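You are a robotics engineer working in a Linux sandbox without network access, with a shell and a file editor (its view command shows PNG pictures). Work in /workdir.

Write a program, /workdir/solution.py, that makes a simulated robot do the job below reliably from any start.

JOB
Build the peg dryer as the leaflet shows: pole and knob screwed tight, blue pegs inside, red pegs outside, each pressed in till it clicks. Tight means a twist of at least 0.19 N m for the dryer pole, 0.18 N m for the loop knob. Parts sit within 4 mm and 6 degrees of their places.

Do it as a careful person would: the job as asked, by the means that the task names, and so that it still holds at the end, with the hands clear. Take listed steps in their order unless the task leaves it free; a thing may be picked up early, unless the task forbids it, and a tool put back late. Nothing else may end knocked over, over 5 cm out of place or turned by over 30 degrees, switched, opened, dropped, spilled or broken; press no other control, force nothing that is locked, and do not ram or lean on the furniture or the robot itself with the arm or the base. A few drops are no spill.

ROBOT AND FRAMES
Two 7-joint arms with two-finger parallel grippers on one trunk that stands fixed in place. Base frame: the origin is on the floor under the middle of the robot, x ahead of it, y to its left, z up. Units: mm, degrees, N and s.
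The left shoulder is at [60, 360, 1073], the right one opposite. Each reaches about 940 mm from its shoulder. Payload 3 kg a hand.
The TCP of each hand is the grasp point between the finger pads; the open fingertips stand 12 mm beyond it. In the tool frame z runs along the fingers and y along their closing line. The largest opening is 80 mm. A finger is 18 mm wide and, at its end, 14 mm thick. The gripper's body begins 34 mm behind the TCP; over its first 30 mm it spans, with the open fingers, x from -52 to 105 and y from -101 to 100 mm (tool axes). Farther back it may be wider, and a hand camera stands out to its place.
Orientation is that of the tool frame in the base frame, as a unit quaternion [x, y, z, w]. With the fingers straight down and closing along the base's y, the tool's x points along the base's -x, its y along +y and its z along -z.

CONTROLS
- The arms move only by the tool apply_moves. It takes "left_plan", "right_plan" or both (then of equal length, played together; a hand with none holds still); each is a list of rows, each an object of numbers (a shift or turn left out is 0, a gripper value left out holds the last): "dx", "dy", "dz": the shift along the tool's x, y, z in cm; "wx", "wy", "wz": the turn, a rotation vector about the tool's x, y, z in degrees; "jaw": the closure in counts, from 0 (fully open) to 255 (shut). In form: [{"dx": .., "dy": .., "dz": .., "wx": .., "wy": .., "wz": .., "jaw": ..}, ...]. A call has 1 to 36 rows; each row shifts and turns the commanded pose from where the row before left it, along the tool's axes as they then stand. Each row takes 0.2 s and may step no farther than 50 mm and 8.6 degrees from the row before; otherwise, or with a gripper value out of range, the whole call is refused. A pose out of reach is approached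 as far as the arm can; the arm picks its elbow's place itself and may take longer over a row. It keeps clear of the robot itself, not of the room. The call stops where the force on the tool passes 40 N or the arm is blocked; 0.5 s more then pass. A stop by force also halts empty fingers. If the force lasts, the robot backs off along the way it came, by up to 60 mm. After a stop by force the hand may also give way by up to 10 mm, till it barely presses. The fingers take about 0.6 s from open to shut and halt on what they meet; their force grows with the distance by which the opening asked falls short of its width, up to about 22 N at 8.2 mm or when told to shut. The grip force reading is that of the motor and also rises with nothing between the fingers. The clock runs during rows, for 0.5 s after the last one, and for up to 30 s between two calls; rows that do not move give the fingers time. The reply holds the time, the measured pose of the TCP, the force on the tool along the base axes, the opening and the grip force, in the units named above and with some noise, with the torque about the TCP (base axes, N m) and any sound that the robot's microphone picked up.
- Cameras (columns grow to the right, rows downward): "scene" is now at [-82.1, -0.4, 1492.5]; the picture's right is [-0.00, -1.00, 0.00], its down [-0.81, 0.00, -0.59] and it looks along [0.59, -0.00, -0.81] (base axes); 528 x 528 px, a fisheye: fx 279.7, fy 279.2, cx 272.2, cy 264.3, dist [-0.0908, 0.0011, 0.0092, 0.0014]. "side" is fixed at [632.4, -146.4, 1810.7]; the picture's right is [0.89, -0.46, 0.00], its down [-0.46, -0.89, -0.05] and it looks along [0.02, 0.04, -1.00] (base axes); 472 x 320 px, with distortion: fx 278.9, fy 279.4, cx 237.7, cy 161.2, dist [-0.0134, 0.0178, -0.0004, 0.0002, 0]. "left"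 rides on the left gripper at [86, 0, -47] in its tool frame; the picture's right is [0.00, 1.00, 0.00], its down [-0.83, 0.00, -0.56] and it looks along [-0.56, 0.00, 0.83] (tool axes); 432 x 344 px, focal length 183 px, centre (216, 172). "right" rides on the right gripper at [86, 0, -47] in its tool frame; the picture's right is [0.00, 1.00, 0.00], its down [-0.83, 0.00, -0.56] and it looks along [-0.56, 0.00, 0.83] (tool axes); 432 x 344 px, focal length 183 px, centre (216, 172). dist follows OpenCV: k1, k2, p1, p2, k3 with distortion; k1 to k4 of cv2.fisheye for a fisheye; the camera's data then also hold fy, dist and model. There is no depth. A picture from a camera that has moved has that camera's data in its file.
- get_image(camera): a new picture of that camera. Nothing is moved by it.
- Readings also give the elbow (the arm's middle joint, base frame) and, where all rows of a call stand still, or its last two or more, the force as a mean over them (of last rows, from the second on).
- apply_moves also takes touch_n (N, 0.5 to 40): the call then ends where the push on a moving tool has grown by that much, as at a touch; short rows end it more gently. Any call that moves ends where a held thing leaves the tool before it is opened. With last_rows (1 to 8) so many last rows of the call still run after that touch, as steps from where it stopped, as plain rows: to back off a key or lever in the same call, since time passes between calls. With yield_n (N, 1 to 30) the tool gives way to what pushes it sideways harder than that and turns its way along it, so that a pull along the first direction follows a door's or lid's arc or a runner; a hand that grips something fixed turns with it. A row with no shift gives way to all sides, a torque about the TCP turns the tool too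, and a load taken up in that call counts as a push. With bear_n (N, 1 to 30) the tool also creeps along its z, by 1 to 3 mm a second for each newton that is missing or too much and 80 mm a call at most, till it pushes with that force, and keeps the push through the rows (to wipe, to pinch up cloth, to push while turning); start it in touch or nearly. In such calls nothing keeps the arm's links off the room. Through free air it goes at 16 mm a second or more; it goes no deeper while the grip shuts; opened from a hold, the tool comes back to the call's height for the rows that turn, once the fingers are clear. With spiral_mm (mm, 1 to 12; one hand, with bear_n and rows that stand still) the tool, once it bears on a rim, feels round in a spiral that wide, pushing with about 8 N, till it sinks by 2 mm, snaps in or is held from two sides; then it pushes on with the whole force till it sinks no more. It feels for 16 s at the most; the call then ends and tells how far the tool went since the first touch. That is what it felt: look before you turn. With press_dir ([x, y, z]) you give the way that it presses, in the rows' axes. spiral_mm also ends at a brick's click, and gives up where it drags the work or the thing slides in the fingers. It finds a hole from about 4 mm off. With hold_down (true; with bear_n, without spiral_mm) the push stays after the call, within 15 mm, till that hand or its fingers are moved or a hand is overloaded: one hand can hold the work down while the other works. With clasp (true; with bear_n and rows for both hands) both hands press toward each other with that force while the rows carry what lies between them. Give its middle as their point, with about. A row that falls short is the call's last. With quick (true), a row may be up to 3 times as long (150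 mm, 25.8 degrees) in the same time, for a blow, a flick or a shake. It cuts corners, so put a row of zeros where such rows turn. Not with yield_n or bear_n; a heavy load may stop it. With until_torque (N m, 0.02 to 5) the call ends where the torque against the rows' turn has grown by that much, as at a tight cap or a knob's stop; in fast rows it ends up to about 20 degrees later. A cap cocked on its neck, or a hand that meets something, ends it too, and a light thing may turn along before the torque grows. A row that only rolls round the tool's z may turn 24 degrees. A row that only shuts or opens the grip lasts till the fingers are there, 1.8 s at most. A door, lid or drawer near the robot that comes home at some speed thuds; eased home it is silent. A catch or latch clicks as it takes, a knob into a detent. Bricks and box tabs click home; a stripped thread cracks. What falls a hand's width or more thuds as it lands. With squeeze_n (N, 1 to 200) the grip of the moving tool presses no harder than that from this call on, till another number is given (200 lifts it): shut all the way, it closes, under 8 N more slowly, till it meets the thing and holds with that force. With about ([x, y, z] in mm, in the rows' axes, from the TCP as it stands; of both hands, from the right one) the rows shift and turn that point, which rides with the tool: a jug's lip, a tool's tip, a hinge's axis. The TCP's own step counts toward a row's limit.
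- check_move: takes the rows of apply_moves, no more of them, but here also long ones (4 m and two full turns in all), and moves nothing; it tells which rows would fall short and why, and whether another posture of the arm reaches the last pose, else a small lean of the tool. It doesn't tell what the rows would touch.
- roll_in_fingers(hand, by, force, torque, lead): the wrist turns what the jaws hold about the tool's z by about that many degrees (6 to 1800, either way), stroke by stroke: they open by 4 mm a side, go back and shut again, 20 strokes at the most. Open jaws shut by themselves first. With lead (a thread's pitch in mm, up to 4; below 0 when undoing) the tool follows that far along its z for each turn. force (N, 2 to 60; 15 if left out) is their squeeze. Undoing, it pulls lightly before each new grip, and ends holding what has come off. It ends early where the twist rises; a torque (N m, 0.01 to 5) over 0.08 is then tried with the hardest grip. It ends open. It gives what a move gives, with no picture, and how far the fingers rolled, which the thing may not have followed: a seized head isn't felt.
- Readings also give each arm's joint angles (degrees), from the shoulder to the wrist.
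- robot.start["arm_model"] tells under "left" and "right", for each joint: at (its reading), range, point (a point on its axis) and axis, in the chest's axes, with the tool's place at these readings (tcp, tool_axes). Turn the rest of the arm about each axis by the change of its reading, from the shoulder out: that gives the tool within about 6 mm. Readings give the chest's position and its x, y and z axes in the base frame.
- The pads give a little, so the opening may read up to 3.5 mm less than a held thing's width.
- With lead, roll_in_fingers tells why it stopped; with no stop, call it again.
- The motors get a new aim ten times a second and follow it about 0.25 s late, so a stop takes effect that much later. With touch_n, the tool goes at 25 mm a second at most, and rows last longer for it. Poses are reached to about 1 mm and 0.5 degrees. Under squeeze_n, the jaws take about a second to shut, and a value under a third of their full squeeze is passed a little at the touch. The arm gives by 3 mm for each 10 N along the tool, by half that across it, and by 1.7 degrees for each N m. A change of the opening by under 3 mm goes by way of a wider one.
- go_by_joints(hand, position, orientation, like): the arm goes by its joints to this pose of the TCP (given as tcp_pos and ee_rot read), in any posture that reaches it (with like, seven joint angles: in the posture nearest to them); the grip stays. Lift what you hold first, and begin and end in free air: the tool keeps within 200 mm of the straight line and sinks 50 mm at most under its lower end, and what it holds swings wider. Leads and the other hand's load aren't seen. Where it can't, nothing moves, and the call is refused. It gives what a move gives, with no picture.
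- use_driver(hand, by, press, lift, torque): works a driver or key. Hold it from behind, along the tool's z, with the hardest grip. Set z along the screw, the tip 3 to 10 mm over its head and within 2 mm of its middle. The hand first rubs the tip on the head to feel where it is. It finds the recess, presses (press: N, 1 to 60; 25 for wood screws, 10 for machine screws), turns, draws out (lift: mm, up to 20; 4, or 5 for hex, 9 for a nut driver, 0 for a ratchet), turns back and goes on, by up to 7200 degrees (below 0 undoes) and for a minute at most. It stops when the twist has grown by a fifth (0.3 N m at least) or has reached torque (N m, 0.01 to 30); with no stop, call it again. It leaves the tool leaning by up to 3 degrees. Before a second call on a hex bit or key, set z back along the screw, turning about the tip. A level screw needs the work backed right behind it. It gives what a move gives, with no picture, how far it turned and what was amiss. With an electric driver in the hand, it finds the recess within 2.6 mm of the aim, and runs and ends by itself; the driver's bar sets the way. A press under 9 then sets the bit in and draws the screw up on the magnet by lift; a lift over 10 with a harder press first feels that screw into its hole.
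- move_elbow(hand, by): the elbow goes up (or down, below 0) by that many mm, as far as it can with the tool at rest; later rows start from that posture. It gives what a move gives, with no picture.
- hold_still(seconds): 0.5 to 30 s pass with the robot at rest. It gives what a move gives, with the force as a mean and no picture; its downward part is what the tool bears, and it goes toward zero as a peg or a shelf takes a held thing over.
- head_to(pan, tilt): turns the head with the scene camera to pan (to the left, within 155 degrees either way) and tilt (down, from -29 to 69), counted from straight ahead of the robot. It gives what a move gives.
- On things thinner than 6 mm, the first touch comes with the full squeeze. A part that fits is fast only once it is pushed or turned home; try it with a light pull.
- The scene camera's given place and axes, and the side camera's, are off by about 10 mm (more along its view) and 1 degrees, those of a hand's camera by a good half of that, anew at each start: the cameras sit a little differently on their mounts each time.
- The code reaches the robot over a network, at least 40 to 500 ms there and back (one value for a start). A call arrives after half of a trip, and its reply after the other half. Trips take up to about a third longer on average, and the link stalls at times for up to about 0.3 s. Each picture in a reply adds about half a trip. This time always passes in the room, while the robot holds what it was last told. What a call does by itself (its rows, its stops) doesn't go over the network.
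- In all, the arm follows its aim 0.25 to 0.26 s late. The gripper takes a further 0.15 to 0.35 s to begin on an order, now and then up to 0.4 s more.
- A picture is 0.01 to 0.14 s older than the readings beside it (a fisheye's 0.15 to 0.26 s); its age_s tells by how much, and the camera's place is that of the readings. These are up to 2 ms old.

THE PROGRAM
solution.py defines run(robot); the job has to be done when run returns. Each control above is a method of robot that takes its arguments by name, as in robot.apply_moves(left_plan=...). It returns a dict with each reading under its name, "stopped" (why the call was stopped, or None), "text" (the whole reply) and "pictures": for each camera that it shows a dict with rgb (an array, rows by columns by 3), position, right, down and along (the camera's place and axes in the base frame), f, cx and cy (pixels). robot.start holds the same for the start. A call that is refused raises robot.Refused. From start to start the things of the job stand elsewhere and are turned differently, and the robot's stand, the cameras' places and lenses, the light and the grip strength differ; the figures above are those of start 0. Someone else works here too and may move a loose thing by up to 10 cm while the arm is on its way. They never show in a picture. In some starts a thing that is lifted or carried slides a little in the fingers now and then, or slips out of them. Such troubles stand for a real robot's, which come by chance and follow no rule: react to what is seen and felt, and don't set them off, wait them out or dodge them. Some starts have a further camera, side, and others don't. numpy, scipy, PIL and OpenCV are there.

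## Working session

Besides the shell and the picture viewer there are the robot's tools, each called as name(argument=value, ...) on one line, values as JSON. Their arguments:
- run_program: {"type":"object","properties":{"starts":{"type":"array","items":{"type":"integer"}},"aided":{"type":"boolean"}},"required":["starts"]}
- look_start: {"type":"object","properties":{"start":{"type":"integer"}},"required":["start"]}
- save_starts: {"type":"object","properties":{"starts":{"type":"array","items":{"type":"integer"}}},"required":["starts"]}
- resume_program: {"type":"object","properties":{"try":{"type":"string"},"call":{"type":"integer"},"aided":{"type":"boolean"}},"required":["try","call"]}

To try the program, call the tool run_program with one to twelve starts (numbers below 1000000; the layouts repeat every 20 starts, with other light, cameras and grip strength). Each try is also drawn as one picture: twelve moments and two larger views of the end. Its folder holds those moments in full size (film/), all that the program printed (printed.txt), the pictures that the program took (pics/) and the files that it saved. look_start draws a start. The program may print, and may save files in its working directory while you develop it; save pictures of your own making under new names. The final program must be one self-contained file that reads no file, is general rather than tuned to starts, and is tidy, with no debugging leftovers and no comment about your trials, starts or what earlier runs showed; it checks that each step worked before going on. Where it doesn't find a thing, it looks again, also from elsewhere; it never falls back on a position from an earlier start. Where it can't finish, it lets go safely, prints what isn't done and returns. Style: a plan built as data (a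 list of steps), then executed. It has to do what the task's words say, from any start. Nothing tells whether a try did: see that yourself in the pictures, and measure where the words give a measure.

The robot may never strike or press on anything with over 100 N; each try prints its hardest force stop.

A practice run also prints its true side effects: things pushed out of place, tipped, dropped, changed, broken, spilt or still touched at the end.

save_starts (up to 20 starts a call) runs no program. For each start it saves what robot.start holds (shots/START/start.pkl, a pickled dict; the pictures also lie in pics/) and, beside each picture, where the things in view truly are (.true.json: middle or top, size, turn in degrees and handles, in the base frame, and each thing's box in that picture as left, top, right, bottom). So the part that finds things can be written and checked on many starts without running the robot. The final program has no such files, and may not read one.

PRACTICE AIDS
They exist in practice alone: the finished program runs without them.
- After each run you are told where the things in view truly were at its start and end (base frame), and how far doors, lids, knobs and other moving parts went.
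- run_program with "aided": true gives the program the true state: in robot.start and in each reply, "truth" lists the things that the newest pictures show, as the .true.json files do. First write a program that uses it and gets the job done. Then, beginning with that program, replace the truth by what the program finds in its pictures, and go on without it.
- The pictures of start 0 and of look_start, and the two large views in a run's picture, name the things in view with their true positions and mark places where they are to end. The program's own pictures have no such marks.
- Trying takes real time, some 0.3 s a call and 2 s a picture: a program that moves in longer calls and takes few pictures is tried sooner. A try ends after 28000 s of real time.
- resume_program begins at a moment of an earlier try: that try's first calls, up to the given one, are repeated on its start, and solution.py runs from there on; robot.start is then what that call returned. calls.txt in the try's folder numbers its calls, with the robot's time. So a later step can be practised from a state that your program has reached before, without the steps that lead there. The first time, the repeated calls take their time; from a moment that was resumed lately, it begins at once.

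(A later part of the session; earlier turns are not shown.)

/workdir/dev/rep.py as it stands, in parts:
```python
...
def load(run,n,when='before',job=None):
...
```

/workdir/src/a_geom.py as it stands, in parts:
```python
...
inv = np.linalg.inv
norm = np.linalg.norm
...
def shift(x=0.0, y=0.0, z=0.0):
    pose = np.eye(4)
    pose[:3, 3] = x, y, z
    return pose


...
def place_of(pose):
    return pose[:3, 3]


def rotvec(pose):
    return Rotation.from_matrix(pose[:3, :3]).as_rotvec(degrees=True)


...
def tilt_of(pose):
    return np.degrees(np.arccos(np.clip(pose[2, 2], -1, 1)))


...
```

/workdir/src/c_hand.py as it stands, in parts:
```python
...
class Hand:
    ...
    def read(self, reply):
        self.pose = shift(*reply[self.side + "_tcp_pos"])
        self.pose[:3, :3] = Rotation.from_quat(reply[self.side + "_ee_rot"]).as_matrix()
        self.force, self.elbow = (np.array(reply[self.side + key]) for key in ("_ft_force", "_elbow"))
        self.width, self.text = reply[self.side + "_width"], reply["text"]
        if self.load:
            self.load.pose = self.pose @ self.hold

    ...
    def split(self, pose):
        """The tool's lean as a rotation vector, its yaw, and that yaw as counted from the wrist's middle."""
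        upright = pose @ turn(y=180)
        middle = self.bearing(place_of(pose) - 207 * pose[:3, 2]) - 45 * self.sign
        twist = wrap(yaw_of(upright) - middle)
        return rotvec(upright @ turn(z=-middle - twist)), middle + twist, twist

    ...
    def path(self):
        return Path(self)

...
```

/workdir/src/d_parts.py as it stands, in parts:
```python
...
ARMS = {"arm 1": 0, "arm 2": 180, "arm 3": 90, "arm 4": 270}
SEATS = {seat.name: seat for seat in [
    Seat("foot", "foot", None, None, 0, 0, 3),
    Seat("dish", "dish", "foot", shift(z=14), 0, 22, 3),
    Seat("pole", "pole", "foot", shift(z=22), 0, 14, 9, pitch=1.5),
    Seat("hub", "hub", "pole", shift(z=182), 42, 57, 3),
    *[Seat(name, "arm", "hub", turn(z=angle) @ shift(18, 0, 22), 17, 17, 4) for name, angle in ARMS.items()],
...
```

```bash
cd /workdir; cat src/b_vision.py
```

```text
# ----------------------------------------------------------------------------------------
# Vision

CAMERA = shift(85.8, 0, -47.45) @ turn(y=-34.2) @ turn(z=90)
TILE = 60
SCATTER = np.vstack([np.zeros(6), np.random.default_rng(0).normal(size=(1000, 6))]) * [1, 1, 1, 1.5, 1.5, 1.5]
Sighting = namedtuple("Sighting", "view body points pixels normals sides weights")


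class View:
    """A picture of a hand camera, with the hand's pose and load at that moment."""

    def __init__(self, hand, picture, nominal):
        self.hand, self.nominal, self.tool = hand, nominal, nominal @ inv(CAMERA)
        self.load = hand.load and hand.load.copy(self.tool @ hand.hold)
        self.riders = [palm_at(self.tool), fingers_at(self.tool, hand.width)] + ([self.load] if self.load else [])
        self.focal, self.centre = picture["f"], np.array([picture["cx"], picture["cy"]]) - 0.5
        self.rgb = cv2.GaussianBlur(np.asarray(picture["rgb"], np.float32), (0, 0), 0.6)
        self.size = np.array(self.rgb.shape[1::-1])
        red, green, blue = cv2.split(self.rgb)
        total, least, most = red + green + blue + 24, self.rgb.min(2) + 8, self.rgb.max(2) + 8
        white = (np.log(least) + least / most) / 0.35
        self.colours = {"teal": np.maximum(green - red, 0) / total / 0.12,
                        "red": np.maximum(red - 2 * green + np.minimum(blue, red / 2), 0) / total / 0.16,
                        "blue": np.maximum(blue - green, 0) / total / 0.10,
                        "white": np.maximum(white, np.float32(np.percentile(white, 12)))}

    @property
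    def pose(self):
        return self.nominal @ self.hand.mount

    def project(self, points):
        local = moved(inv(self.pose), points)
        return local[..., :2] / np.maximum(local[..., 2:], 1.0) * self.focal + self.centre

    def rays(self, pixels):
        return np.c_[(pixels - self.centre) / self.focal, np.ones(len(pixels))] @ self.pose[:3, :3].T

    def inside(self, pixels, margin=3):
        return ((pixels > margin) & (pixels < self.size - 1 - margin)).all(-1)

    def sample(self, image, pixels):
        pixels = pixels.astype(np.float32)
        return cv2.remap(image, pixels[..., 0], pixels[..., 1], cv2.INTER_LINEAR, borderMode=cv2.BORDER_REPLICATE)

    def without(self, bodies):
        """The view with the bodies painted over in the colour round them, so that they are not found again."""
        view = copy.copy(self)
        view.colours = {name: image.copy() for name, image in self.colours.items()}
        for body in bodies:
            mask = np.zeros(self.rgb.shape[:2], np.uint8)
            for solid in body.shape.solids:
                pixels = self.project(moved(body.pose, solid.edges(np.full(3, 1e3))[:, :3]))
                if self.inside(pixels, -40).any():
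                    cv2.fillConvexPoly(mask, cv2.convexHull(np.int32(pixels[self.inside(pixels, -40)])), 1)
            inner, outer = (cv2.dilate(mask, np.ones((size, size))) > 0 for size in (5, 11))
            if (outer & ~inner).any():
                image = view.colours[body.shape.colour]
                image[inner] = np.median(image[outer & ~inner])
        return view

    def edges(self, body, others):
        """The body's visible edge points; for each, a step of one pixel across the edge, and
        whether that step leads out of the body's outline (1), into it (-1) or neither (0)."""
        eye = place_of(self.pose)
        local_eye = moved(inv(body.pose), eye[None])[0]
        rows = np.vstack([solid.edges(local_eye) for solid in body.shape.solids])
        points, along = moved(body.pose, rows[:, :3]), rows[:, 3:] @ body.pose[:3, :3].T
        keep = self.inside(self.project(points)) & ~body.hides(eye, points)
        points, along = points[keep], along[keep]
        across = np.cross(along, points - eye)
        across /= norm(across, axis=1)[:, None] + 1e-9
        across *= ((points - eye) @ self.pose[:3, 2])[:, None] / self.focal
        keep = np.ones(len(points), bool)
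        for other in [*others, *self.riders]:
            if other is not body:
                for side in (-2, 2) if other.kind == "gripper" else (0,):
                    keep &= ~other.hides(eye, points + side * across)
        points, across = points[keep], across[keep]
        sides = body.hides(eye, points - 1.5 * across, True).astype(int) - body.hides(eye, points + 1.5 * across, True)
        return points, across, sides

    def scores(self, body, others, moves, width, by_colour=True):
        """How well the picture shows the body after each of the moves (up to 1), judged by the contrast
        width mm to both sides of its edges: in its own colour along the outline, or in any colour."""
        points, across, sides = self.edges(body, others)
        if by_colour:
            points, across = points[sides != 0], (across * sides[:, None])[sides != 0]
        if len(points) < 10:
            return np.zeros(len(moves))
        across = across * np.maximum(1.3, width / norm(across, axis=1))[:, None]
        every = len(points) // (60 if by_colour else 120) + 1
        inner, outer = (self.project(moved(moves, (points + s * across)[::every])) for s in (-1, 1))
        if by_colour:
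            image = self.colours[body.shape.colour]
            contrast = np.clip(self.sample(image, inner) - self.sample(image, outer), -1, 1)
        else:
            a, b = self.sample(self.rgb, inner), self.sample(self.rgb, outer)
            contrast = np.tanh(norm(a - b, axis=2) / (0.1 * (a + b).mean(2) + 12))
        return (contrast * self.inside(inner)).mean(1)

    def shows(self, body, others):
        """The share of the body that is in the picture and not behind the hand or another part."""
        points, eye = body.points[::4], place_of(self.pose)
        seen = self.inside(self.project(points))
        for other in [other for other in others if other.shape.colour] + self.riders:
            if other is not body:
                seen &= ~other.hides(eye, points)
        return seen.mean()

    def sight(self, body, others, reach):
        """Finds the body's edges in the picture, up to reach pixels from where they should be."""
        points, across, sides = self.edges(body, others)
        if not len(points):
            return None
        pixels = self.project(points)
        along = self.project(points + np.cross(across, self.rays(pixels))) - pixels
        normals = np.c_[-along[:, 1], along[:, 0]] / (norm(along, axis=1)[:, None] + 1e-9)
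        normals *= np.sign((normals * (self.project(points + across) - pixels)).sum(1))[:, None]
        offsets = steps(reach + 1, 0.25)
        profile = self.sample(self.rgb, pixels[:, None] + offsets[:, None] * normals[:, None])
        slope, offsets = norm(profile[:, 4:] - profile[:, :-4], axis=2), offsets[2:-2]
        left, middle, right = slope[:, :-2], slope[:, 1:-1], slope[:, 2:]
        peaks = middle * (middle >= left) * (middle > right) * np.exp(-0.5 * (offsets[1:-1] / reach) ** 2)
        best = np.arange(len(points)), peaks.argmax(1)
        left, middle, right = left[best], middle[best], right[best]
        found = offsets[1:-1][best[1]] + 0.125 * (left - right) / np.minimum(left - 2 * middle + right, -1e-6)
        weights = np.clip((middle - 3) / 12, 0, 1) * (peaks[best] > 0)
        return Sighting(self, body, moved(inv(body.pose), points),
                        pixels + np.where(weights > 0, found, 0)[:, None] * normals, normals, sides, weights)


def misses(sighting):
    """How far each edge point of the model lies from the edge in the picture, in pixels."""
    view, body = sighting.view, sighting.body
    return ((view.project(moved(body.pose, sighting.points)) - sighting.pixels) * sighting.normals).sum(1)


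class Freedom:
    """A way in which bodies may move together: the spreads of three shifts and three turns along the
    frame's axes.  Without bodies it stands for the camera on its mount."""

    def __init__(self, bodies, frame, spread):
        self.bodies, self.frame, self.spread = bodies, frame, np.maximum(spread, 1e-3)
        self.used = np.zeros(6)

    def slopes(self, sighting, points, pull):
        if self.bodies and sighting.body not in self.bodies:
            return np.zeros((len(points), 6))
        frame, sign = (self.frame, 1) if self.bodies else (sighting.view.pose, -1)
        axes = frame[:3, :3]
        return sign * np.hstack([pull @ axes, np.radians(np.cross(points - place_of(frame), pull) @ axes)])

    def take(self, step, hand):
        self.used += step
        motion = shift(*step[:3]) @ turn(*step[3:])
        for body in self.bodies:
            body.pose = about(self.frame, motion) @ body.pose
        if not self.bodies:
            hand.mount = hand.mount @ motion

    def scan(self, views, others, rows, width, by_colour=True, judges=None):
        """Takes the row of shifts and turns after which the pictures show the bodies best, and returns its score."""
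        moves = about(self.frame, motions(rows))
        scores = np.mean([view.scores(body, others, moves, width, by_colour)
                          for view in views for body in judges or self.bodies], 0)
        best = np.argmax(scores - 0.01 * norm((self.used + rows) / self.spread, axis=1))
        self.take(rows[best], views[0].hand)
        return scores[best]


def adjust(sightings, freedoms, scale):
    """Robust least squares that lays the models' edges on the sighted ones.  Each outline may
    also look a little swollen or shrunk."""
    count = 6 * len(freedoms)
    stiffness = np.r_[np.concatenate([f.spread for f in freedoms]), np.full(len(sightings), 0.2)] ** -2.0
    for _ in range(3):
        matrix = np.diag(stiffness)
        gradient = stiffness * np.r_[np.concatenate([f.used for f in freedoms]), np.zeros(len(sightings))]
        for index, seen in enumerate(sightings):
            camera, points = seen.view.pose, moved(seen.body.pose, seen.points)
            local = moved(inv(camera), points)
            pull = np.c_[seen.normals, -(seen.normals * local[:, :2]).sum(1) / local[:, 2]]
            pull = (pull * seen.view.focal / local[:, 2:]) @ camera[:3, :3].T
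            slopes = np.zeros((len(points), len(stiffness)))
            slopes[:, :count] = np.hstack([f.slopes(seen, points, pull) for f in freedoms])
            slopes[:, count + index] = seen.sides
            error = misses(seen)
            weighted = slopes.T * seen.weights / (1 + (error / scale) ** 2) / 0.7 ** 2
            matrix += weighted @ slopes
            gradient += weighted @ error
        step = -np.linalg.solve(matrix, gradient)
        for index, freedom in enumerate(freedoms):
            freedom.take(step[6 * index:6 * index + 6], sightings[0].view.hand)


def fit(views, bodies, freedoms, others, reaches=(3, 2, 1.5, 1.25)):
    """Refines the bodies' poses.  Returns, for each body, the share of its outline that the pictures bear out."""
    sightings = []
    for reach in reaches:
        sightings = [view.sight(body, others, reach) for view in views for body in bodies]
        sightings = [seen for seen in sightings if seen]
        if sightings:
            adjust(sightings, freedoms, reach / 3)
    support = {}
    for body in bodies:
        borne = [((np.abs(misses(s)) < 0.8) & (s.weights > 0.1))[s.sides != 0] for s in sightings if s.body is body]
        support[body] = sum(b.sum() for b in borne) / max(12, sum(len(b) for b in borne))
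    return support


def sight_frame(view, point):
    """A frame at the point whose z runs along the line of sight."""
    ray = moved(inv(view.pose), point[None])[0]
    axis = np.cross([0, 0, 1], ray / norm(ray))
    frame = view.pose @ turn(*np.degrees(axis * np.arcsin(norm(axis)) / (norm(axis) + 1e-9)))
    frame[:3, 3] = point
    return frame


def fit_mount(views, bodies, others):
    """Finds how the camera sits on its hand, from pictures of bodies that stand on one table.
    Returns by how much that table is higher than was thought, and the bodies that the pictures don't bear out."""
    sightings, rows = [], grid(steps(20, 2), steps(20, 2), steps(16, 8))
    for view, body in itertools.product(views, bodies):
        if view.shows(body, others) > 0.6 * max(v.shows(body, others) for v in views):
            home = body.pose
            Freedom([body], sight_frame(view, body.middle), [10] * 6).scan([view], others, rows, 2)
            if fit([view], [body], [Freedom([body], body.pose, [3, 3, 3, 0, 0, 3])], others)[body] > 0.55:
                sightings.append(view.sight(body, others, 1.5))
            body.pose = home
    sightings = [seen for seen in sightings if seen]
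    if len({seen.view for seen in sightings}) < 4:
        raise Trouble("too few good pictures to adjust the camera")
    table = Freedom(bodies, np.eye(4), [0, 0, 20, 0, 0, 0])
    freedoms = [Freedom([], None, [8, 8, 8, 1, 1, 1]), table]
    freedoms += [Freedom([b], b.pose, [20, 20, 0.2, 0, 0, 10 * (b.shape.period > 0)]) for b in bodies]
    for scale in (10, 3, 1):
        adjust(sightings, freedoms, scale)
    support = fit(views, bodies, freedoms, others, (2, 1.5, 1.25))
    if np.median(list(support.values())) < 0.55:
        raise Trouble("the pictures don't agree on how the camera sits")
    return table.used[2], [body for body in bodies if support[body] < 0.45]


def best_views(views, body, others):
    """The views that show most of the body, and how much of it the best one shows."""
    shares = np.array([view.shows(body, others) for view in views])
    return [view for view, share in zip(views, shares) if share >= 0.7 * shares.max()], shares.max()


def best_distinct(guesses, others):
    """The best of the guesses, each a score and a body, without those that repeat a better one or
    stand where another part does."""
    kept, outlines = [], []
    for guess in sorted(guesses, key=lambda guess: -guess[0]):
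        outline = guess[1].points[::10]
        if all(np.abs(outline - other).max() > 6 for other in outlines) and not overlaps(guess[1], others):
            kept.append(guess)
            outlines.append(outline)
        if len(kept) == 80:
            break
    return kept


def search(views, kind, rests, spots, others):
    """Bodies of a kind that the pictures show near the spots, with their scores, best first.
    A rest is a pose in which such a body may lie at the origin, and the turn after which that repeats."""
    shape, guesses = SHAPES[kind], []
    views = [view.without([other for other in others if other.kind == kind]) for view in views]
    patch = grid(steps(40, 5), steps(40, 5))[:, :3]
    for view, (rest, period), spot in itertools.product(views, rests, spots):
        pixels = view.project(patch + spot + [0, 0, moved(rest, shape.middle[None])[0, 2]])
        tint = view.sample(view.colours[shape.colour], pixels[None])[0][view.inside(pixels)]
        if len(tint) > 30 and np.ptp(tint) > 0.9:
            rows = grid(steps(TILE / 2, 5), steps(TILE / 2, 5), wz=steps(18 * (period > 0), 9))
            moves, quarters = about(shift(*spot), motions(rows)), (rows[:, :2] > 0) @ [1, 2]
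            for yaw in np.arange(0, max(period, 1), 45):
                body = Body(kind, shift(*spot) @ turn(z=yaw) @ rest)
                scores = view.scores(body, others, moves, 4)
                for best in (np.argmax(scores - 2 * (quarters != quarter)) for quarter in range(4)):
                    if scores[best] > 0.35:
                        guesses.append((scores[best], body.copy(moves[best] @ body.pose), period))
    found = []
    for _, body, period in best_distinct(guesses, others):
        (showing, share), frame = best_views(views, body, others), shift(*body.middle)
        rows = grid(steps(6, 1.5), steps(6, 1.5), wz=steps(6 * (period > 0), 2))
        Freedom([body], frame, [10] * 6).scan(showing, others, rows, 2)
        rows = grid(steps(3, 1), steps(3, 1))
        score = np.mean([Freedom([body.copy()], frame, [10] * 6).scan([view], others, rows, 1.5) for view in showing])
        found.append((score * min(1, share / 0.6), body))
    return best_distinct(found, others)


def polish(views, guess, others, level):
    """Measures a body that was roughly found: as lying level, or else at any height and tilt.
    Returns how well the pictures bear it out (up to 1), and the body."""
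    body = guess.copy()
    if not level:
        rivals, depths = [guess.copy() for _ in views], grid(z=steps(50, 2))
        scores = [Freedom([rival], sight_frame(view, guess.middle), [200] * 6).scan(views, others, depths, 3)
                  for view, rival in zip(views, rivals)]
        body = rivals[int(np.argmax(scores))]
        for size in (6, 6, 3, 3, 1.5):
            Freedom([body], shift(*body.middle), [20] * 6).scan(views, others, SCATTER * size, max(1.5, size / 2))
    views, share = best_views(views, body, others)
    freedom = Freedom([body], shift(*body.middle), [3, 3, 0.3, 0.3, 0.3, 3] if level else [3] * 6)
    support = fit(views, [body], [freedom], others)[body]
    scores = [freedom.scan(views, others, grid(), 1, by_colour) for by_colour in (True, False)]
    return np.mean([support, *scores]) * min(1, share / 0.5), body


def overlaps(body, others):
    """Whether the body would stand where one of the other parts does."""
    return any(min(a.distance(moved(b.pose, b.shape.core)).min() for a, b in ((body, other), (other, body))) < -1
               for other in body.near(others) if other.shape.colour)
```

```bash
cd /workdir; cp -r src src_v6; cat > /tmp/t2.py <<'E'
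exec(open('/workdir/dev/rep.py').read().split("if __name__")[0])
import os
for d in sorted(glob.glob('/workdir/runs/0[12][0-9]_start*')):
    if int(os.path.basename(d)[:3])<18: continue
    mx=dict(dish=0,foot=0,hub=0,hubz=0,tilt=0,ttilt=0,disc=0,disct=0,armxy=0,awx=0,awy=0,awz=0,tawy=0,tawz=0)
    for f in sorted(glob.glob(d+'/v*.pkl')):
        rec=pickle.load(open(f,'rb')); b={k:v[1] for k,v in rec['after']['built'].items()}
        t='knob' in rec['after'].get('tight',())
        def up(k,v): mx[k]=max(mx[k],abs(v))
        if 'pole' not in b: continue
        P=place_of(b['pole'])
        up('foot',norm((place_of(b['foot'])-P)[:2])); up('dish',norm((place_of(b['dish'])-P)[:2]))
        if 'hub' in b:
            up('hub',norm((place_of(b['hub'])-P)[:2])); up('hubz',b['hub'][2,3]-P[2]-140); up('ttilt' if t else 'tilt',tilt_of(b['hub']))
        if 'disc' in b: up('disc',norm((place_of(b['disc'])-P)[:2])); up('disct',tilt_of(b['disc']))
        for name in ARMS:
            if name in b:
                seat=SEATS[name]; rel=inv(b['hub']@seat.mouth@shift(z=-seat.depth))@b[name]; w=rotvec(rel)
                up('armxy',norm(place_of(rel@shift(z=17))-[0,0,17])); up('awx',w[0]); up('tawy' if t else 'awy',w[1]); up('tawz' if t else 'awz',w[2])
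    print(os.path.basename(d),' '.join('%s %.1f'%kv for kv in mx.items()))
E
python3 /tmp/t2.py
```

```text
018_start2 dish 2.1 foot 0.9 hub 1.2 hubz 0.3 tilt 3.5 ttilt 1.3 disc 0.7 disct 1.6 armxy 1.5 awx 4.2 awy 4.1 awz 1.6 tawy 1.3 tawz 3.2
018_start3 dish 0.9 foot 0.3 hub 0.6 hubz 0.0 tilt 0.3 ttilt 0.0 disc 0.0 disct 0.0 armxy 0.0 awx 0.0 awy 0.0 awz 0.0 tawy 0.0 tawz 0.0
018_start4 dish 3.0 foot 1.0 hub 1.6 hubz 0.3 tilt 3.7 ttilt 0.0 disc 0.1 disct 0.3 armxy 0.9 awx 1.0 awy 4.3 awz 0.4 tawy 0.0 tawz 0.0
018_start5 dish 2.9 foot 1.2 hub 1.6 hubz 0.1 tilt 1.9 ttilt 0.6 disc 1.4 disct 1.1 armxy 1.0 awx 3.4 awy 4.2 awz 1.0 tawy 1.0 tawz 7.5
019_start2 dish 1.0 foot 0.3 hub 0.7 hubz 0.1 tilt 0.0 ttilt 0.8 disc 0.5 disct 1.4 armxy 0.8 awx 2.2 awy 0.0 awz 0.0 tawy 0.9 tawz 0.6
020_start3 dish 0.0 foot 0.0 hub 0.0 hubz 0.0 tilt 0.0 ttilt 0.0 disc 0.0 disct 0.0 armxy 0.0 awx 0.0 awy 0.0 awz 0.0 tawy 0.0 tawz 0.0
020_start7 dish 3.0 foot 1.0 hub 1.3 hubz 0.4 tilt 3.5 ttilt 0.6 disc 0.7 disct 1.5 armxy 1.4 awx 3.0 awy 6.0 awz 4.3 tawy 0.7 tawz 1.3
021_start8 dish 2.4 foot 0.7 hub 1.2 hubz 0.8 tilt 3.6 ttilt 0.0 disc 0.0 disct 0.0 armxy 1.0 awx 1.0 awy 3.8 awz 0.3 tawy 0.0 tawz 0.0
021_start9 dish 2.2 foot 1.0 hub 1.0 hubz 0.7 tilt 3.4 ttilt 0.0 disc 0.0 disct 0.0 armxy 0.9 awx 0.8 awy 4.1 awz 0.2 tawy 0.0 tawz 0.0
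022_start10 dish 3.9 foot 2.5 hub 1.1 hubz 0.5 tilt 3.3 ttilt 0.6 disc 1.0 disct 1.5 armxy 1.1 awx 2.1 awy 5.0 awz 1.8 tawy 0.6 tawz 1.9
022_start11 dish 4.1 foot 0.7 hub 1.2 hubz 0.5 tilt 3.3 ttilt 0.8 disc 1.2 disct 1.9 armxy 1.8 awx 13.0 awy 4.2 awz 2.2 tawy 1.4 tawz 1.8
023_start12 dish 1.4 foot 1.1 hub 0.0 hubz 0.0 tilt 0.0 ttilt 0.0 disc 0.0 disct 0.0 armxy 0.0 awx 0.0 awy 0.0 awz 0.0 tawy 0.0 tawz 0.0
023_start13 dish 1.1 foot 0.9 hub 0.0 hubz 0.0 tilt 0.0 ttilt 0.0 disc 0.0 disct 0.0 armxy 0.0 awx 0.0 awy 0.0 awz 0.0 tawy 0.0 tawz 0.0
023_start14 dish 0.5 foot 0.4 hub 0.0 hubz 0.0 tilt 0.0 ttilt 0.0 disc 0.0 disct 0.0 armxy 0.0 awx 0.0 awy 0.0 awz 0.0 tawy 0.0 tawz 0.0
023_start15 dish 1.3 foot 0.4 hub 0.0 hubz 0.0 tilt 0.0 ttilt 0.0 disc 0.0 disct 0.0 armxy 0.0 awx 0.0 awy 0.0 awz 0.0 tawy 0.0 tawz 0.0
024_start16 dish 3.8 foot 0.7 hub 0.9 hubz 1.0 tilt 2.8 ttilt 0.0 disc 0.0 disct 0.0 armxy 0.9 awx 1.4 awy 4.7 awz 0.5 tawy 0.0 tawz 0.0
024_start17 dish 2.0 foot 1.4 hub 0.9 hubz 0.3 tilt 3.1 ttilt 0.0 disc 0.0 disct 0.0 armxy 0.9 awx 1.0 awy 4.6 awz 0.3 tawy 0.0 tawz 0.0
024_start18 dish 2.5 foot 0.9 hub 1.0 hubz 0.7 tilt 3.4 ttilt 0.0 disc 0.0 disct 0.0 armxy 1.1 awx 5.3 awy 4.3 awz 0.6 tawy 0.0 tawz 0.0
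024_start19 dish 1.2 foot 0.8 hub 1.1 hubz 0.7 tilt 3.2 ttilt 0.0 disc 0.0 disct 0.0 armxy 0.9 awx 1.0 awy 4.1 awz 0.4 tawy 0.0 tawz 0.0
025_start20 dish 3.7 foot 1.5 hub 1.2 hubz 0.4 tilt 3.2 ttilt 0.6 disc 1.2 disct 1.2 armxy 1.0 awx 3.8 awy 6.9 awz 0.8 tawy 1.3 tawz 1.6
025_start21 dish 3.5 foot 1.4 hub 1.2 hubz 0.4 tilt 3.7 ttilt 1.0 disc 1.2 disct 3.7 armxy 1.1 awx 2.2 awy 5.3 awz 2.9 tawy 0.9 tawz 1.7
025_start22 dish 2.4 foot 2.2 hub 1.3 hubz 0.5 tilt 3.5 ttilt 1.6 disc 1.4 disct 2.5 armxy 2.1 awx 6.2 awy 14.8 awz 15.2 tawy 14.9 tawz 11.7
025_start23 dish 1.5 foot 1.2 hub 0.9 hubz 0.3 tilt 3.6 ttilt 0.7 disc 0.9 disct 1.6 armxy 1.1 awx 1.6 awy 5.5 awz 1.8 tawy 0.8 tawz 1.7
025_start24 dish 1.4 foot 0.8 hub 1.1 hubz 0.4 tilt 3.9 ttilt 0.6 disc 0.9 disct 1.6 armxy 0.9 awx 2.0 awy 8.7 awz 2.8 tawy 0.9 tawz 2.2
025_start25 dish 2.3 foot 0.9 hub 1.3 hubz 0.2 tilt 4.0 ttilt 0.5 disc 0.9 disct 1.9 armxy 0.9 awx 1.2 awy 4.5 awz 1.2 tawy 0.8 tawz 2.0
025_start26 dish 2.8 foot 2.2 hub 1.2 hubz 0.4 tilt 3.6 ttilt 0.8 disc 1.3 disct 1.1 armxy 1.1 awx 2.6 awy 13.4 awz 1.8 tawy 1.0 tawz 2.5
025_start27 dish 2.7 foot 0.8 hub 1.0 hubz 0.3 tilt 3.4 ttilt 0.4 disc 1.3 disct 1.9 armxy 0.9 awx 1.7 awy 9.3 awz 2.4 tawy 0.5 tawz 2.1
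```

```bash
cd /workdir; python3 dev/rep.py 025_start22 217 229 245 259 S=2 && echo ok
```

```text
ok
```

View /tmp/o.png

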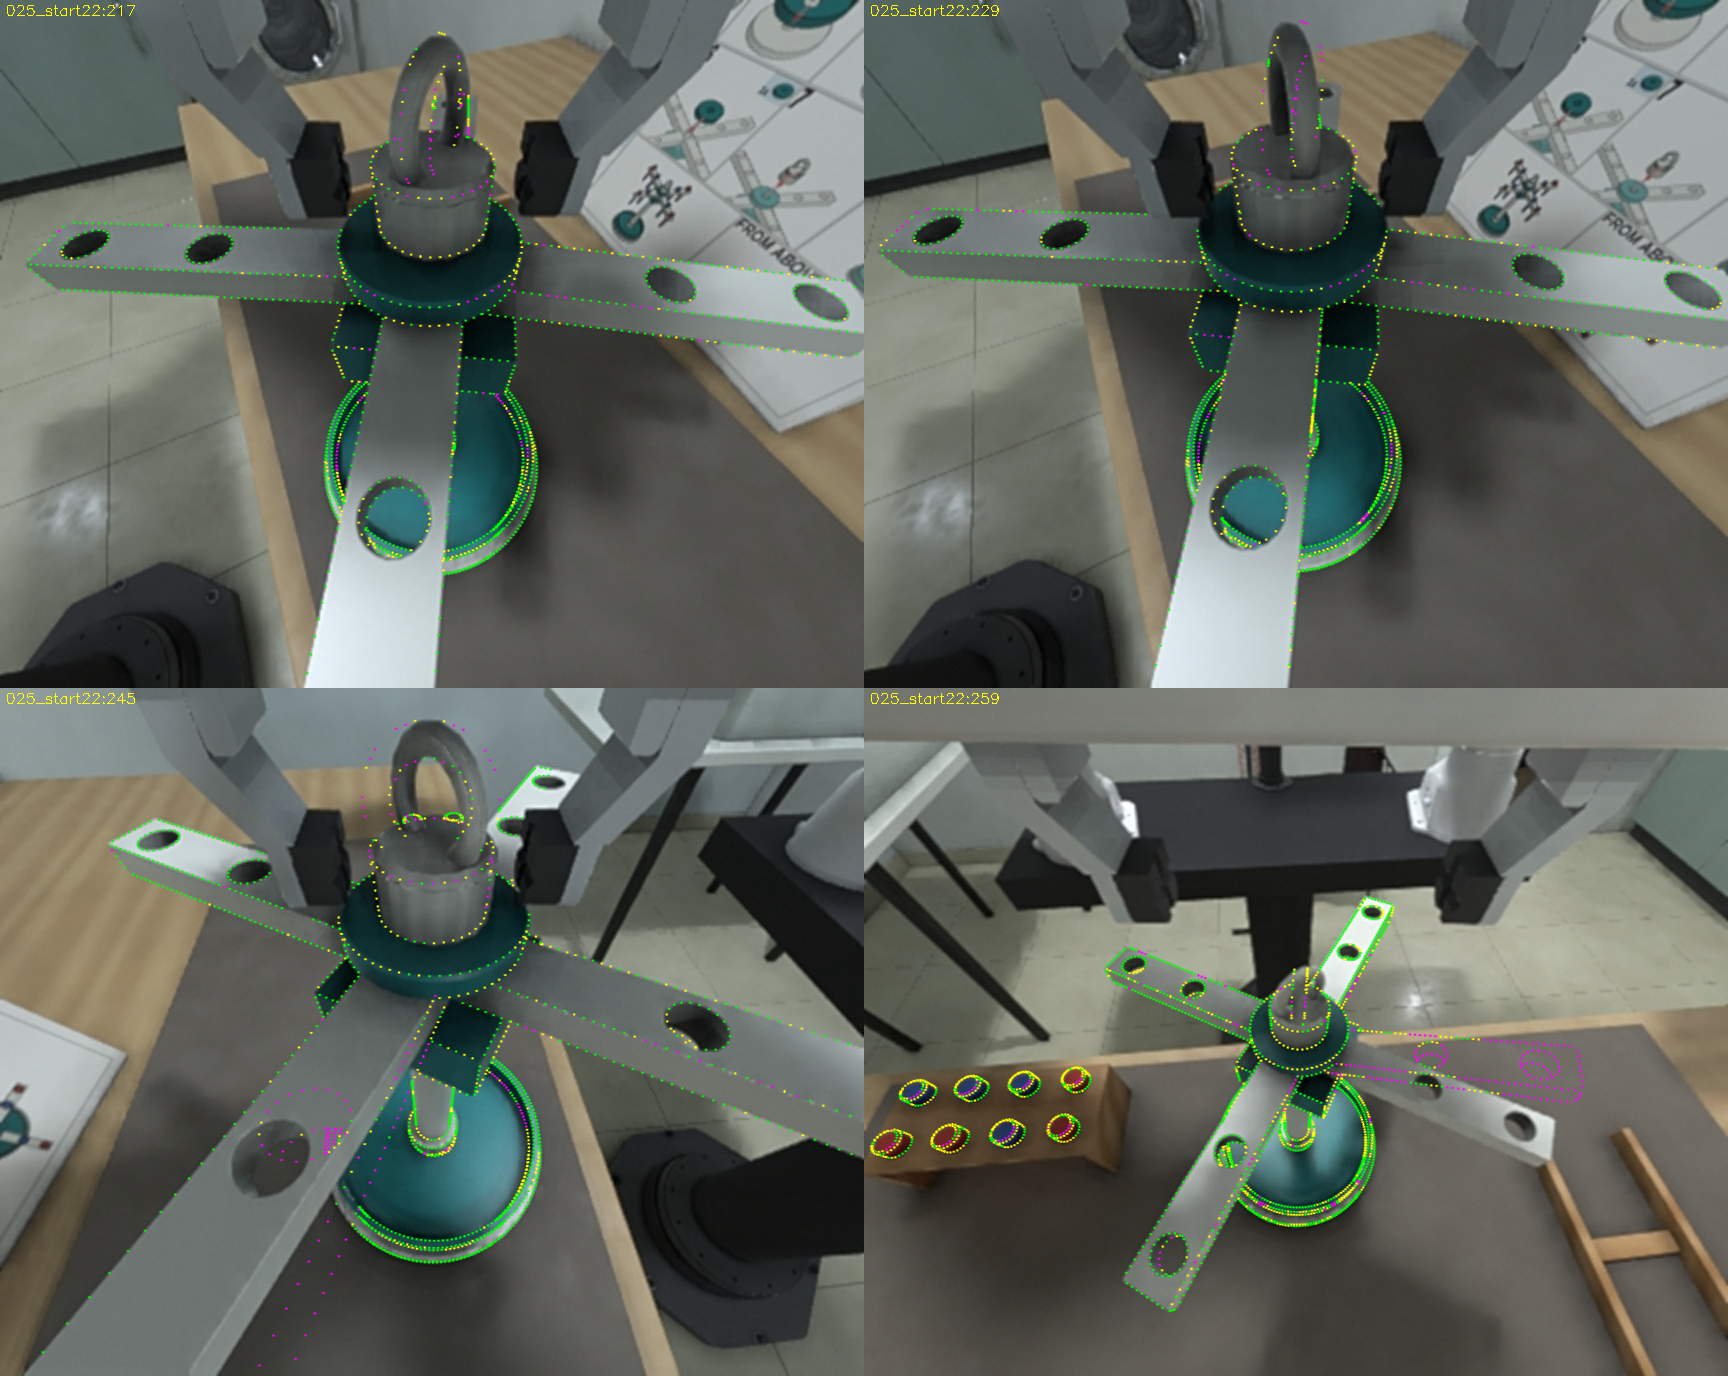

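```bash
cd /workdir; cat > /tmp/t3.py <<'E'
exec(open('/workdir/dev/rep.py').read().split("if __name__")[0])
import os
for d in sorted(glob.glob('/workdir/runs/025_start*')):
    rows=[]
    for f in sorted(glob.glob(d+'/v*.pkl')):
        rec=pickle.load(open(f,'rb')); b={k:v[1] for k,v in rec['after']['built'].items()}
        T={t['name']:t for t in rec['truth'] or []}
        if 'pole' in b and 'drip dish' in T and 'weighted foot' in T:
            rows.append((rec['n'],np.array(T['drip dish']['centre'][:2])-T['weighted foot']['centre'][:2], (place_of(b['dish'])-place_of(b['pole']))[:2],(place_of(b['foot'])-place_of(b['pole']))[:2], T.get('square hub',{}).get('tilt')))
    print(d)
    for r in rows[::8]: print('  ',r[0],'true dish-foot',r[1],'est dish-pole',np.round(r[2],1),'foot-pole',np.round(r[3],1),r[4])
print(rec['truth'])
E
python3 /tmp/t3.py | head -90
```

```text
/workdir/runs/025_start20
   74 true dish-foot [-1.  1.] est dish-pole [-0.4  0.4] foot-pole [ 0.2 -0.3] 0
   98 true dish-foot [-1.  0.] est dish-pole [-1.7  2.1] foot-pole [-0.  -0.2] 0
   123 true dish-foot [-1.  0.] est dish-pole [-1.1  0.7] foot-pole [-0.3  0.2] 0
   143 true dish-foot [-1.  0.] est dish-pole [-0.7  1. ] foot-pole [-0.5  0.2] 0
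   164 true dish-foot [-1.  0.] est dish-pole [-1.1 -0.3] foot-pole [0.1 0.6] 0
   182 true dish-foot [-1.  0.] est dish-pole [-0.9  1.5] foot-pole [-0.2 -0.5] 0
   209 true dish-foot [-1.  1.] est dish-pole [-0.4  0.5] foot-pole [-0.1 -0.2] 0
   239 true dish-foot [-1.  1.] est dish-pole [-0.4  0.5] foot-pole [0.1 0.1] 0
   264 true dish-foot [-1.  1.] est dish-pole [-0.6  0.8] foot-pole [ 0.1 -0.1] 0
   284 true dish-foot [-1.  1.] est dish-pole [-0.3  0.6] foot-pole [-0.1 -0.1] 0
   310 true dish-foot [-1.  1.] est dish-pole [-0.7  0.4] foot-pole [-0.2 -0.1] 0
   331 true dish-foot [-1.  1.] est dish-pole [-0.8  0.9] foot-pole [-0.1  0.2] 0
/workdir/runs/025_start21
   92 true dish-foot [0. 0.] est dish-pole [ 0.1 -0.2] foot-pole [ 0.  -0.2] 0
   116 true dish-foot [0. 0.] est dish-pole [-0.2 -0.1] foot-pole [-0.  0.] 0
   142 true dish-foot [0. 0.] est dish-pole [ 1.8 -3. ] foot-pole [0.2 0.1] 0
   167 true dish-foot [0. 0.] est dish-pole [0.2 0.7] foot-pole [-0.5  0.3] 0
   189 true dish-foot [0. 0.] est dish-pole [ 0.8 -0.7] foot-pole [-0.1  0.5] 0
   207 true dish-foot [0. 0.] est dish-pole [ 0.  -0.6] foot-pole [-0.3  0.1] 0
   232 true dish-foot [0. 0.] est dish-pole [ 1.1 -2.5] foot-pole [-0.3  0.8] 0
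   262 true dish-foot [1. 0.] est dish-pole [ 0.1 -0.2] foot-pole [0.1 0.4] 0
   287 true dish-foot [0. 0.] est dish-pole [ 0.3 -0.1] foot-pole [0.  0.1] 0
   307 true dish-foot [0. 0.] est dish-pole [ 0.2 -0. ] foot-pole [-0.1 -0.1] 0
   327 true dish-foot [0. 0.] est dish-pole [-0.2 -0.2] foot-pole [0. 0.] 0
   347 true dish-foot [0. 0.] est dish-pole [0.2 0. ] foot-pole [-0.2 -0.1] 0
   366 true dish-foot [0. 0.] est dish-pole [-0.2  0.1] foot-pole [-0.2 -0.8] 0
/workdir/runs/025_start22
   72 true dish-foot [-1.  0.] est dish-pole [-0.5  0.6] foot-pole [0.1 0.1] 0
   96 true dish-foot [0. 0.] est dish-pole [-0.4  0.9] foot-pole [-0.1  0.1] 0
   122 true dish-foot [-1.  1.] est dish-pole [-0.4  0.5] foot-pole [0.6 0.1] 0
   142 true dish-foot [-1.  1.] est dish-pole [-0.3  0.8] foot-pole [0.1 0.7] 0
   163 true dish-foot [-1.  1.] est dish-pole [-0.5  0.3] foot-pole [0.2 0.2] 0
   182 true dish-foot [0. 1.] est dish-pole [-0.5  0.7] foot-pole [0.3 0.3] 0
   207 true dish-foot [0. 1.] est dish-pole [-0.7  0.7] foot-pole [-0.1  0. ] 0
   237 true dish-foot [0. 0.] est dish-pole [-1.1  0.8] foot-pole [-0.3  0. ] 0
   261 true dish-foot [0. 0.] est dish-pole [-0.9  0.5] foot-pole [ 0.2 -0.1] 0
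   283 true dish-foot [-1.  1.] est dish-pole [-0.3  0.5] foot-pole [ 0.1 -0.1] 0
   306 true dish-foot [-1.  0.] est dish-pole [-0.5  0.5] foot-pole [0.1 0.2] 0
   327 true dish-foot [-1.  0.] est dish-pole [-1.9  0.2] foot-pole [ 1.8 -1.3] 0
   360 true dish-foot [0. 0.] est dish-pole [-1.   0.8] foot-pole [ 0.1 -0. ] 0
   394 true dish-foot [0. 0.] est dish-pole [-0.6  0.6] foot-pole [ 0.4 -0.2] 0
   428 true dish-foot [0. 0.] est dish-pole [-0.4  1. ] foot-pole [ 0.2 -0.2] 0
/workdir/runs/025_start23
   72 true dish-foot [-1.  1.] est dish-pole [-0.1  0.5] foot-pole [ 0.1 -0. ] 0
   96 true dish-foot [-1.  0.] est dish-pole [ 0. -0.] foot-pole [0. 0.] 0
   122 true dish-foot [0. 1.] est dish-pole [-0.7  0.6] foot-pole [-0.1  0.1] 0
   142 true dish-foot [0. 1.] est dish-pole [-0.7  1. ] foot-pole [-0.4  0.4] 0
   163 true dish-foot [0. 1.] est dish-pole [-0.4 -0. ] foot-pole [-0.1  0.5] 0
   181 true dish-foot [0. 1.] est dish-pole [-0.2  0.7] foot-pole [-0.5 -0.1] 0
   204 true dish-foot [0. 0.] est dish-pole [-0.8  0.5] foot-pole [-0.4 -0.3] 0
   234 true dish-foot [0. 0.] est dish-pole [-0.7  0.2] foot-pole [-0.3  0.1] 0
   259 true dish-foot [-1.  0.] est dish-pole [-0.3  0.4] foot-pole [ 0.  -0.1] 0
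   279 true dish-foot [-1.  0.] est dish-pole [0.5 0.7] foot-pole [-0.1 -0.3] 0
   299 true dish-foot [-1.  0.] est dish-pole [-0.4  0.2] foot-pole [0.2 0.4] 0
   319 true dish-foot [-1.  0.] est dish-pole [-0.2  0.6] foot-pole [-0.2 -0.3] 0
/workdir/runs/025_start24
   71 true dish-foot [0. 1.] est dish-pole [-0.3  0.7] foot-pole [-0.   0.1] 0
   95 true dish-foot [0. 0.] est dish-pole [-0.3  0.8] foot-pole [-0.2  0.1] 0
   121 true dish-foot [0. 0.] est dish-pole [-0.5  0.6] foot-pole [0.  0.1] 0
   140 true dish-foot [0. 0.] est dish-pole [-0.2  0.8] foot-pole [0.1 0.1] 0
   159 true dish-foot [0. 0.] est dish-pole [-0.4  1.2] foot-pole [0.3 0. ] 4
   179 true dish-foot [0. 0.] est dish-pole [-0.1  0.7] foot-pole [0.1 0.4] 0
   199 true dish-foot [0. 0.] est dish-pole [-0.1  0.7] foot-pole [0.1 0.4] 0
   219 true dish-foot [0. 0.] est dish-pole [-0.7  0.4] foot-pole [-0.2  0.1] 0
   247 true dish-foot [0. 0.] est dish-pole [-0.6  0.4] foot-pole [-0.4 -0.6] 0
   275 true dish-foot [0. 0.] est dish-pole [-0.5  0.7] foot-pole [0.1 0.2] 0
   297 true dish-foot [0. 0.] est dish-pole [-0.3  0.5] foot-pole [ 0.1 -0. ] 0
   317 true dish-foot [0. 0.] est dish-pole [-0.3  0.6] foot-pole [0.4 0. ] 0
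   338 true dish-foot [0. 0.] est dish-pole [-0.2  0.6] foot-pole [ 0.3 -0.2] 0
   359 true dish-foot [0. 0.] est dish-pole [-0.2  0.9] foot-pole [-0.1  0. ] 0
/workdir/runs/025_start25
   72 true dish-foot [-1.  1.] est dish-pole [-0.7  0.3] foot-pole [ 0.1 -0.2] 0
   96 true dish-foot [-1.  0.] est dish-pole [-1.1  1.1] foot-pole [-0.1 -0. ] 0
   122 true dish-foot [-1.  0.] est dish-pole [-1.2  0.5] foot-pole [-0.4  0.2] 0
   142 true dish-foot [-1.  0.] est dish-pole [-1.   0.5] foot-pole [-0.6  0.3] 0
   164 true dish-foot [-1.  0.] est dish-pole [-1.2  0.5] foot-pole [-0.   0.5] 0
   182 true dish-foot [-1.  0.] est dish-pole [-1.2 -0. ] foot-pole [-0.5 -0.6] 0
   209 true dish-foot [-1.  0.] est dish-pole [-1.1  0.3] foot-pole [-0.5 -0.3] 0
   239 true dish-foot [-1.  0.] est dish-pole [-0.9  0.2] foot-pole [-0.2 -0.3] 0
   264 true dish-foot [-1.  0.] est dish-pole [-0.7  0.5] foot-pole [0.1 0. ] 0
   286 true dish-foot [-1.  0.] est dish-pole [0.  0.3] foot-pole [ 0.  -0.1] 0
   307 true dish-foot [-1.  0.] est dish-pole [-1.   0.5] foot-pole [-0.  -0.4] 0
   327 true dish-foot [-1.  0.] est dish-pole [-1.1  0.7] foot-pole [-0.3  0.1] 0
/workdir/runs/025_start26
   72 true dish-foot [1. 1.] est dish-pole [ 1.1 -0. ] foot-pole [ 0.1 -0.2] 0
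   96 true dish-foot [1. 0.] est dish-pole [0.5 0.3] foot-pole [ 0. -0.] 0
   122 true dish-foot [0. 0.] est dish-pole [0.1 0.2] foot-pole [-0.3 -0.2] 0
   143 true dish-foot [0. 0.] est dish-pole [0.7 0.5] foot-pole [-0.4  0.2] 0
   166 true dish-foot [0. 0.] est dish-pole [ 1.3 -0.5] foot-pole [0.1 0.6] 0Exception ignored on flushing sys.stdout:
BrokenPipeError: [Errno 32] Broken pipe
```

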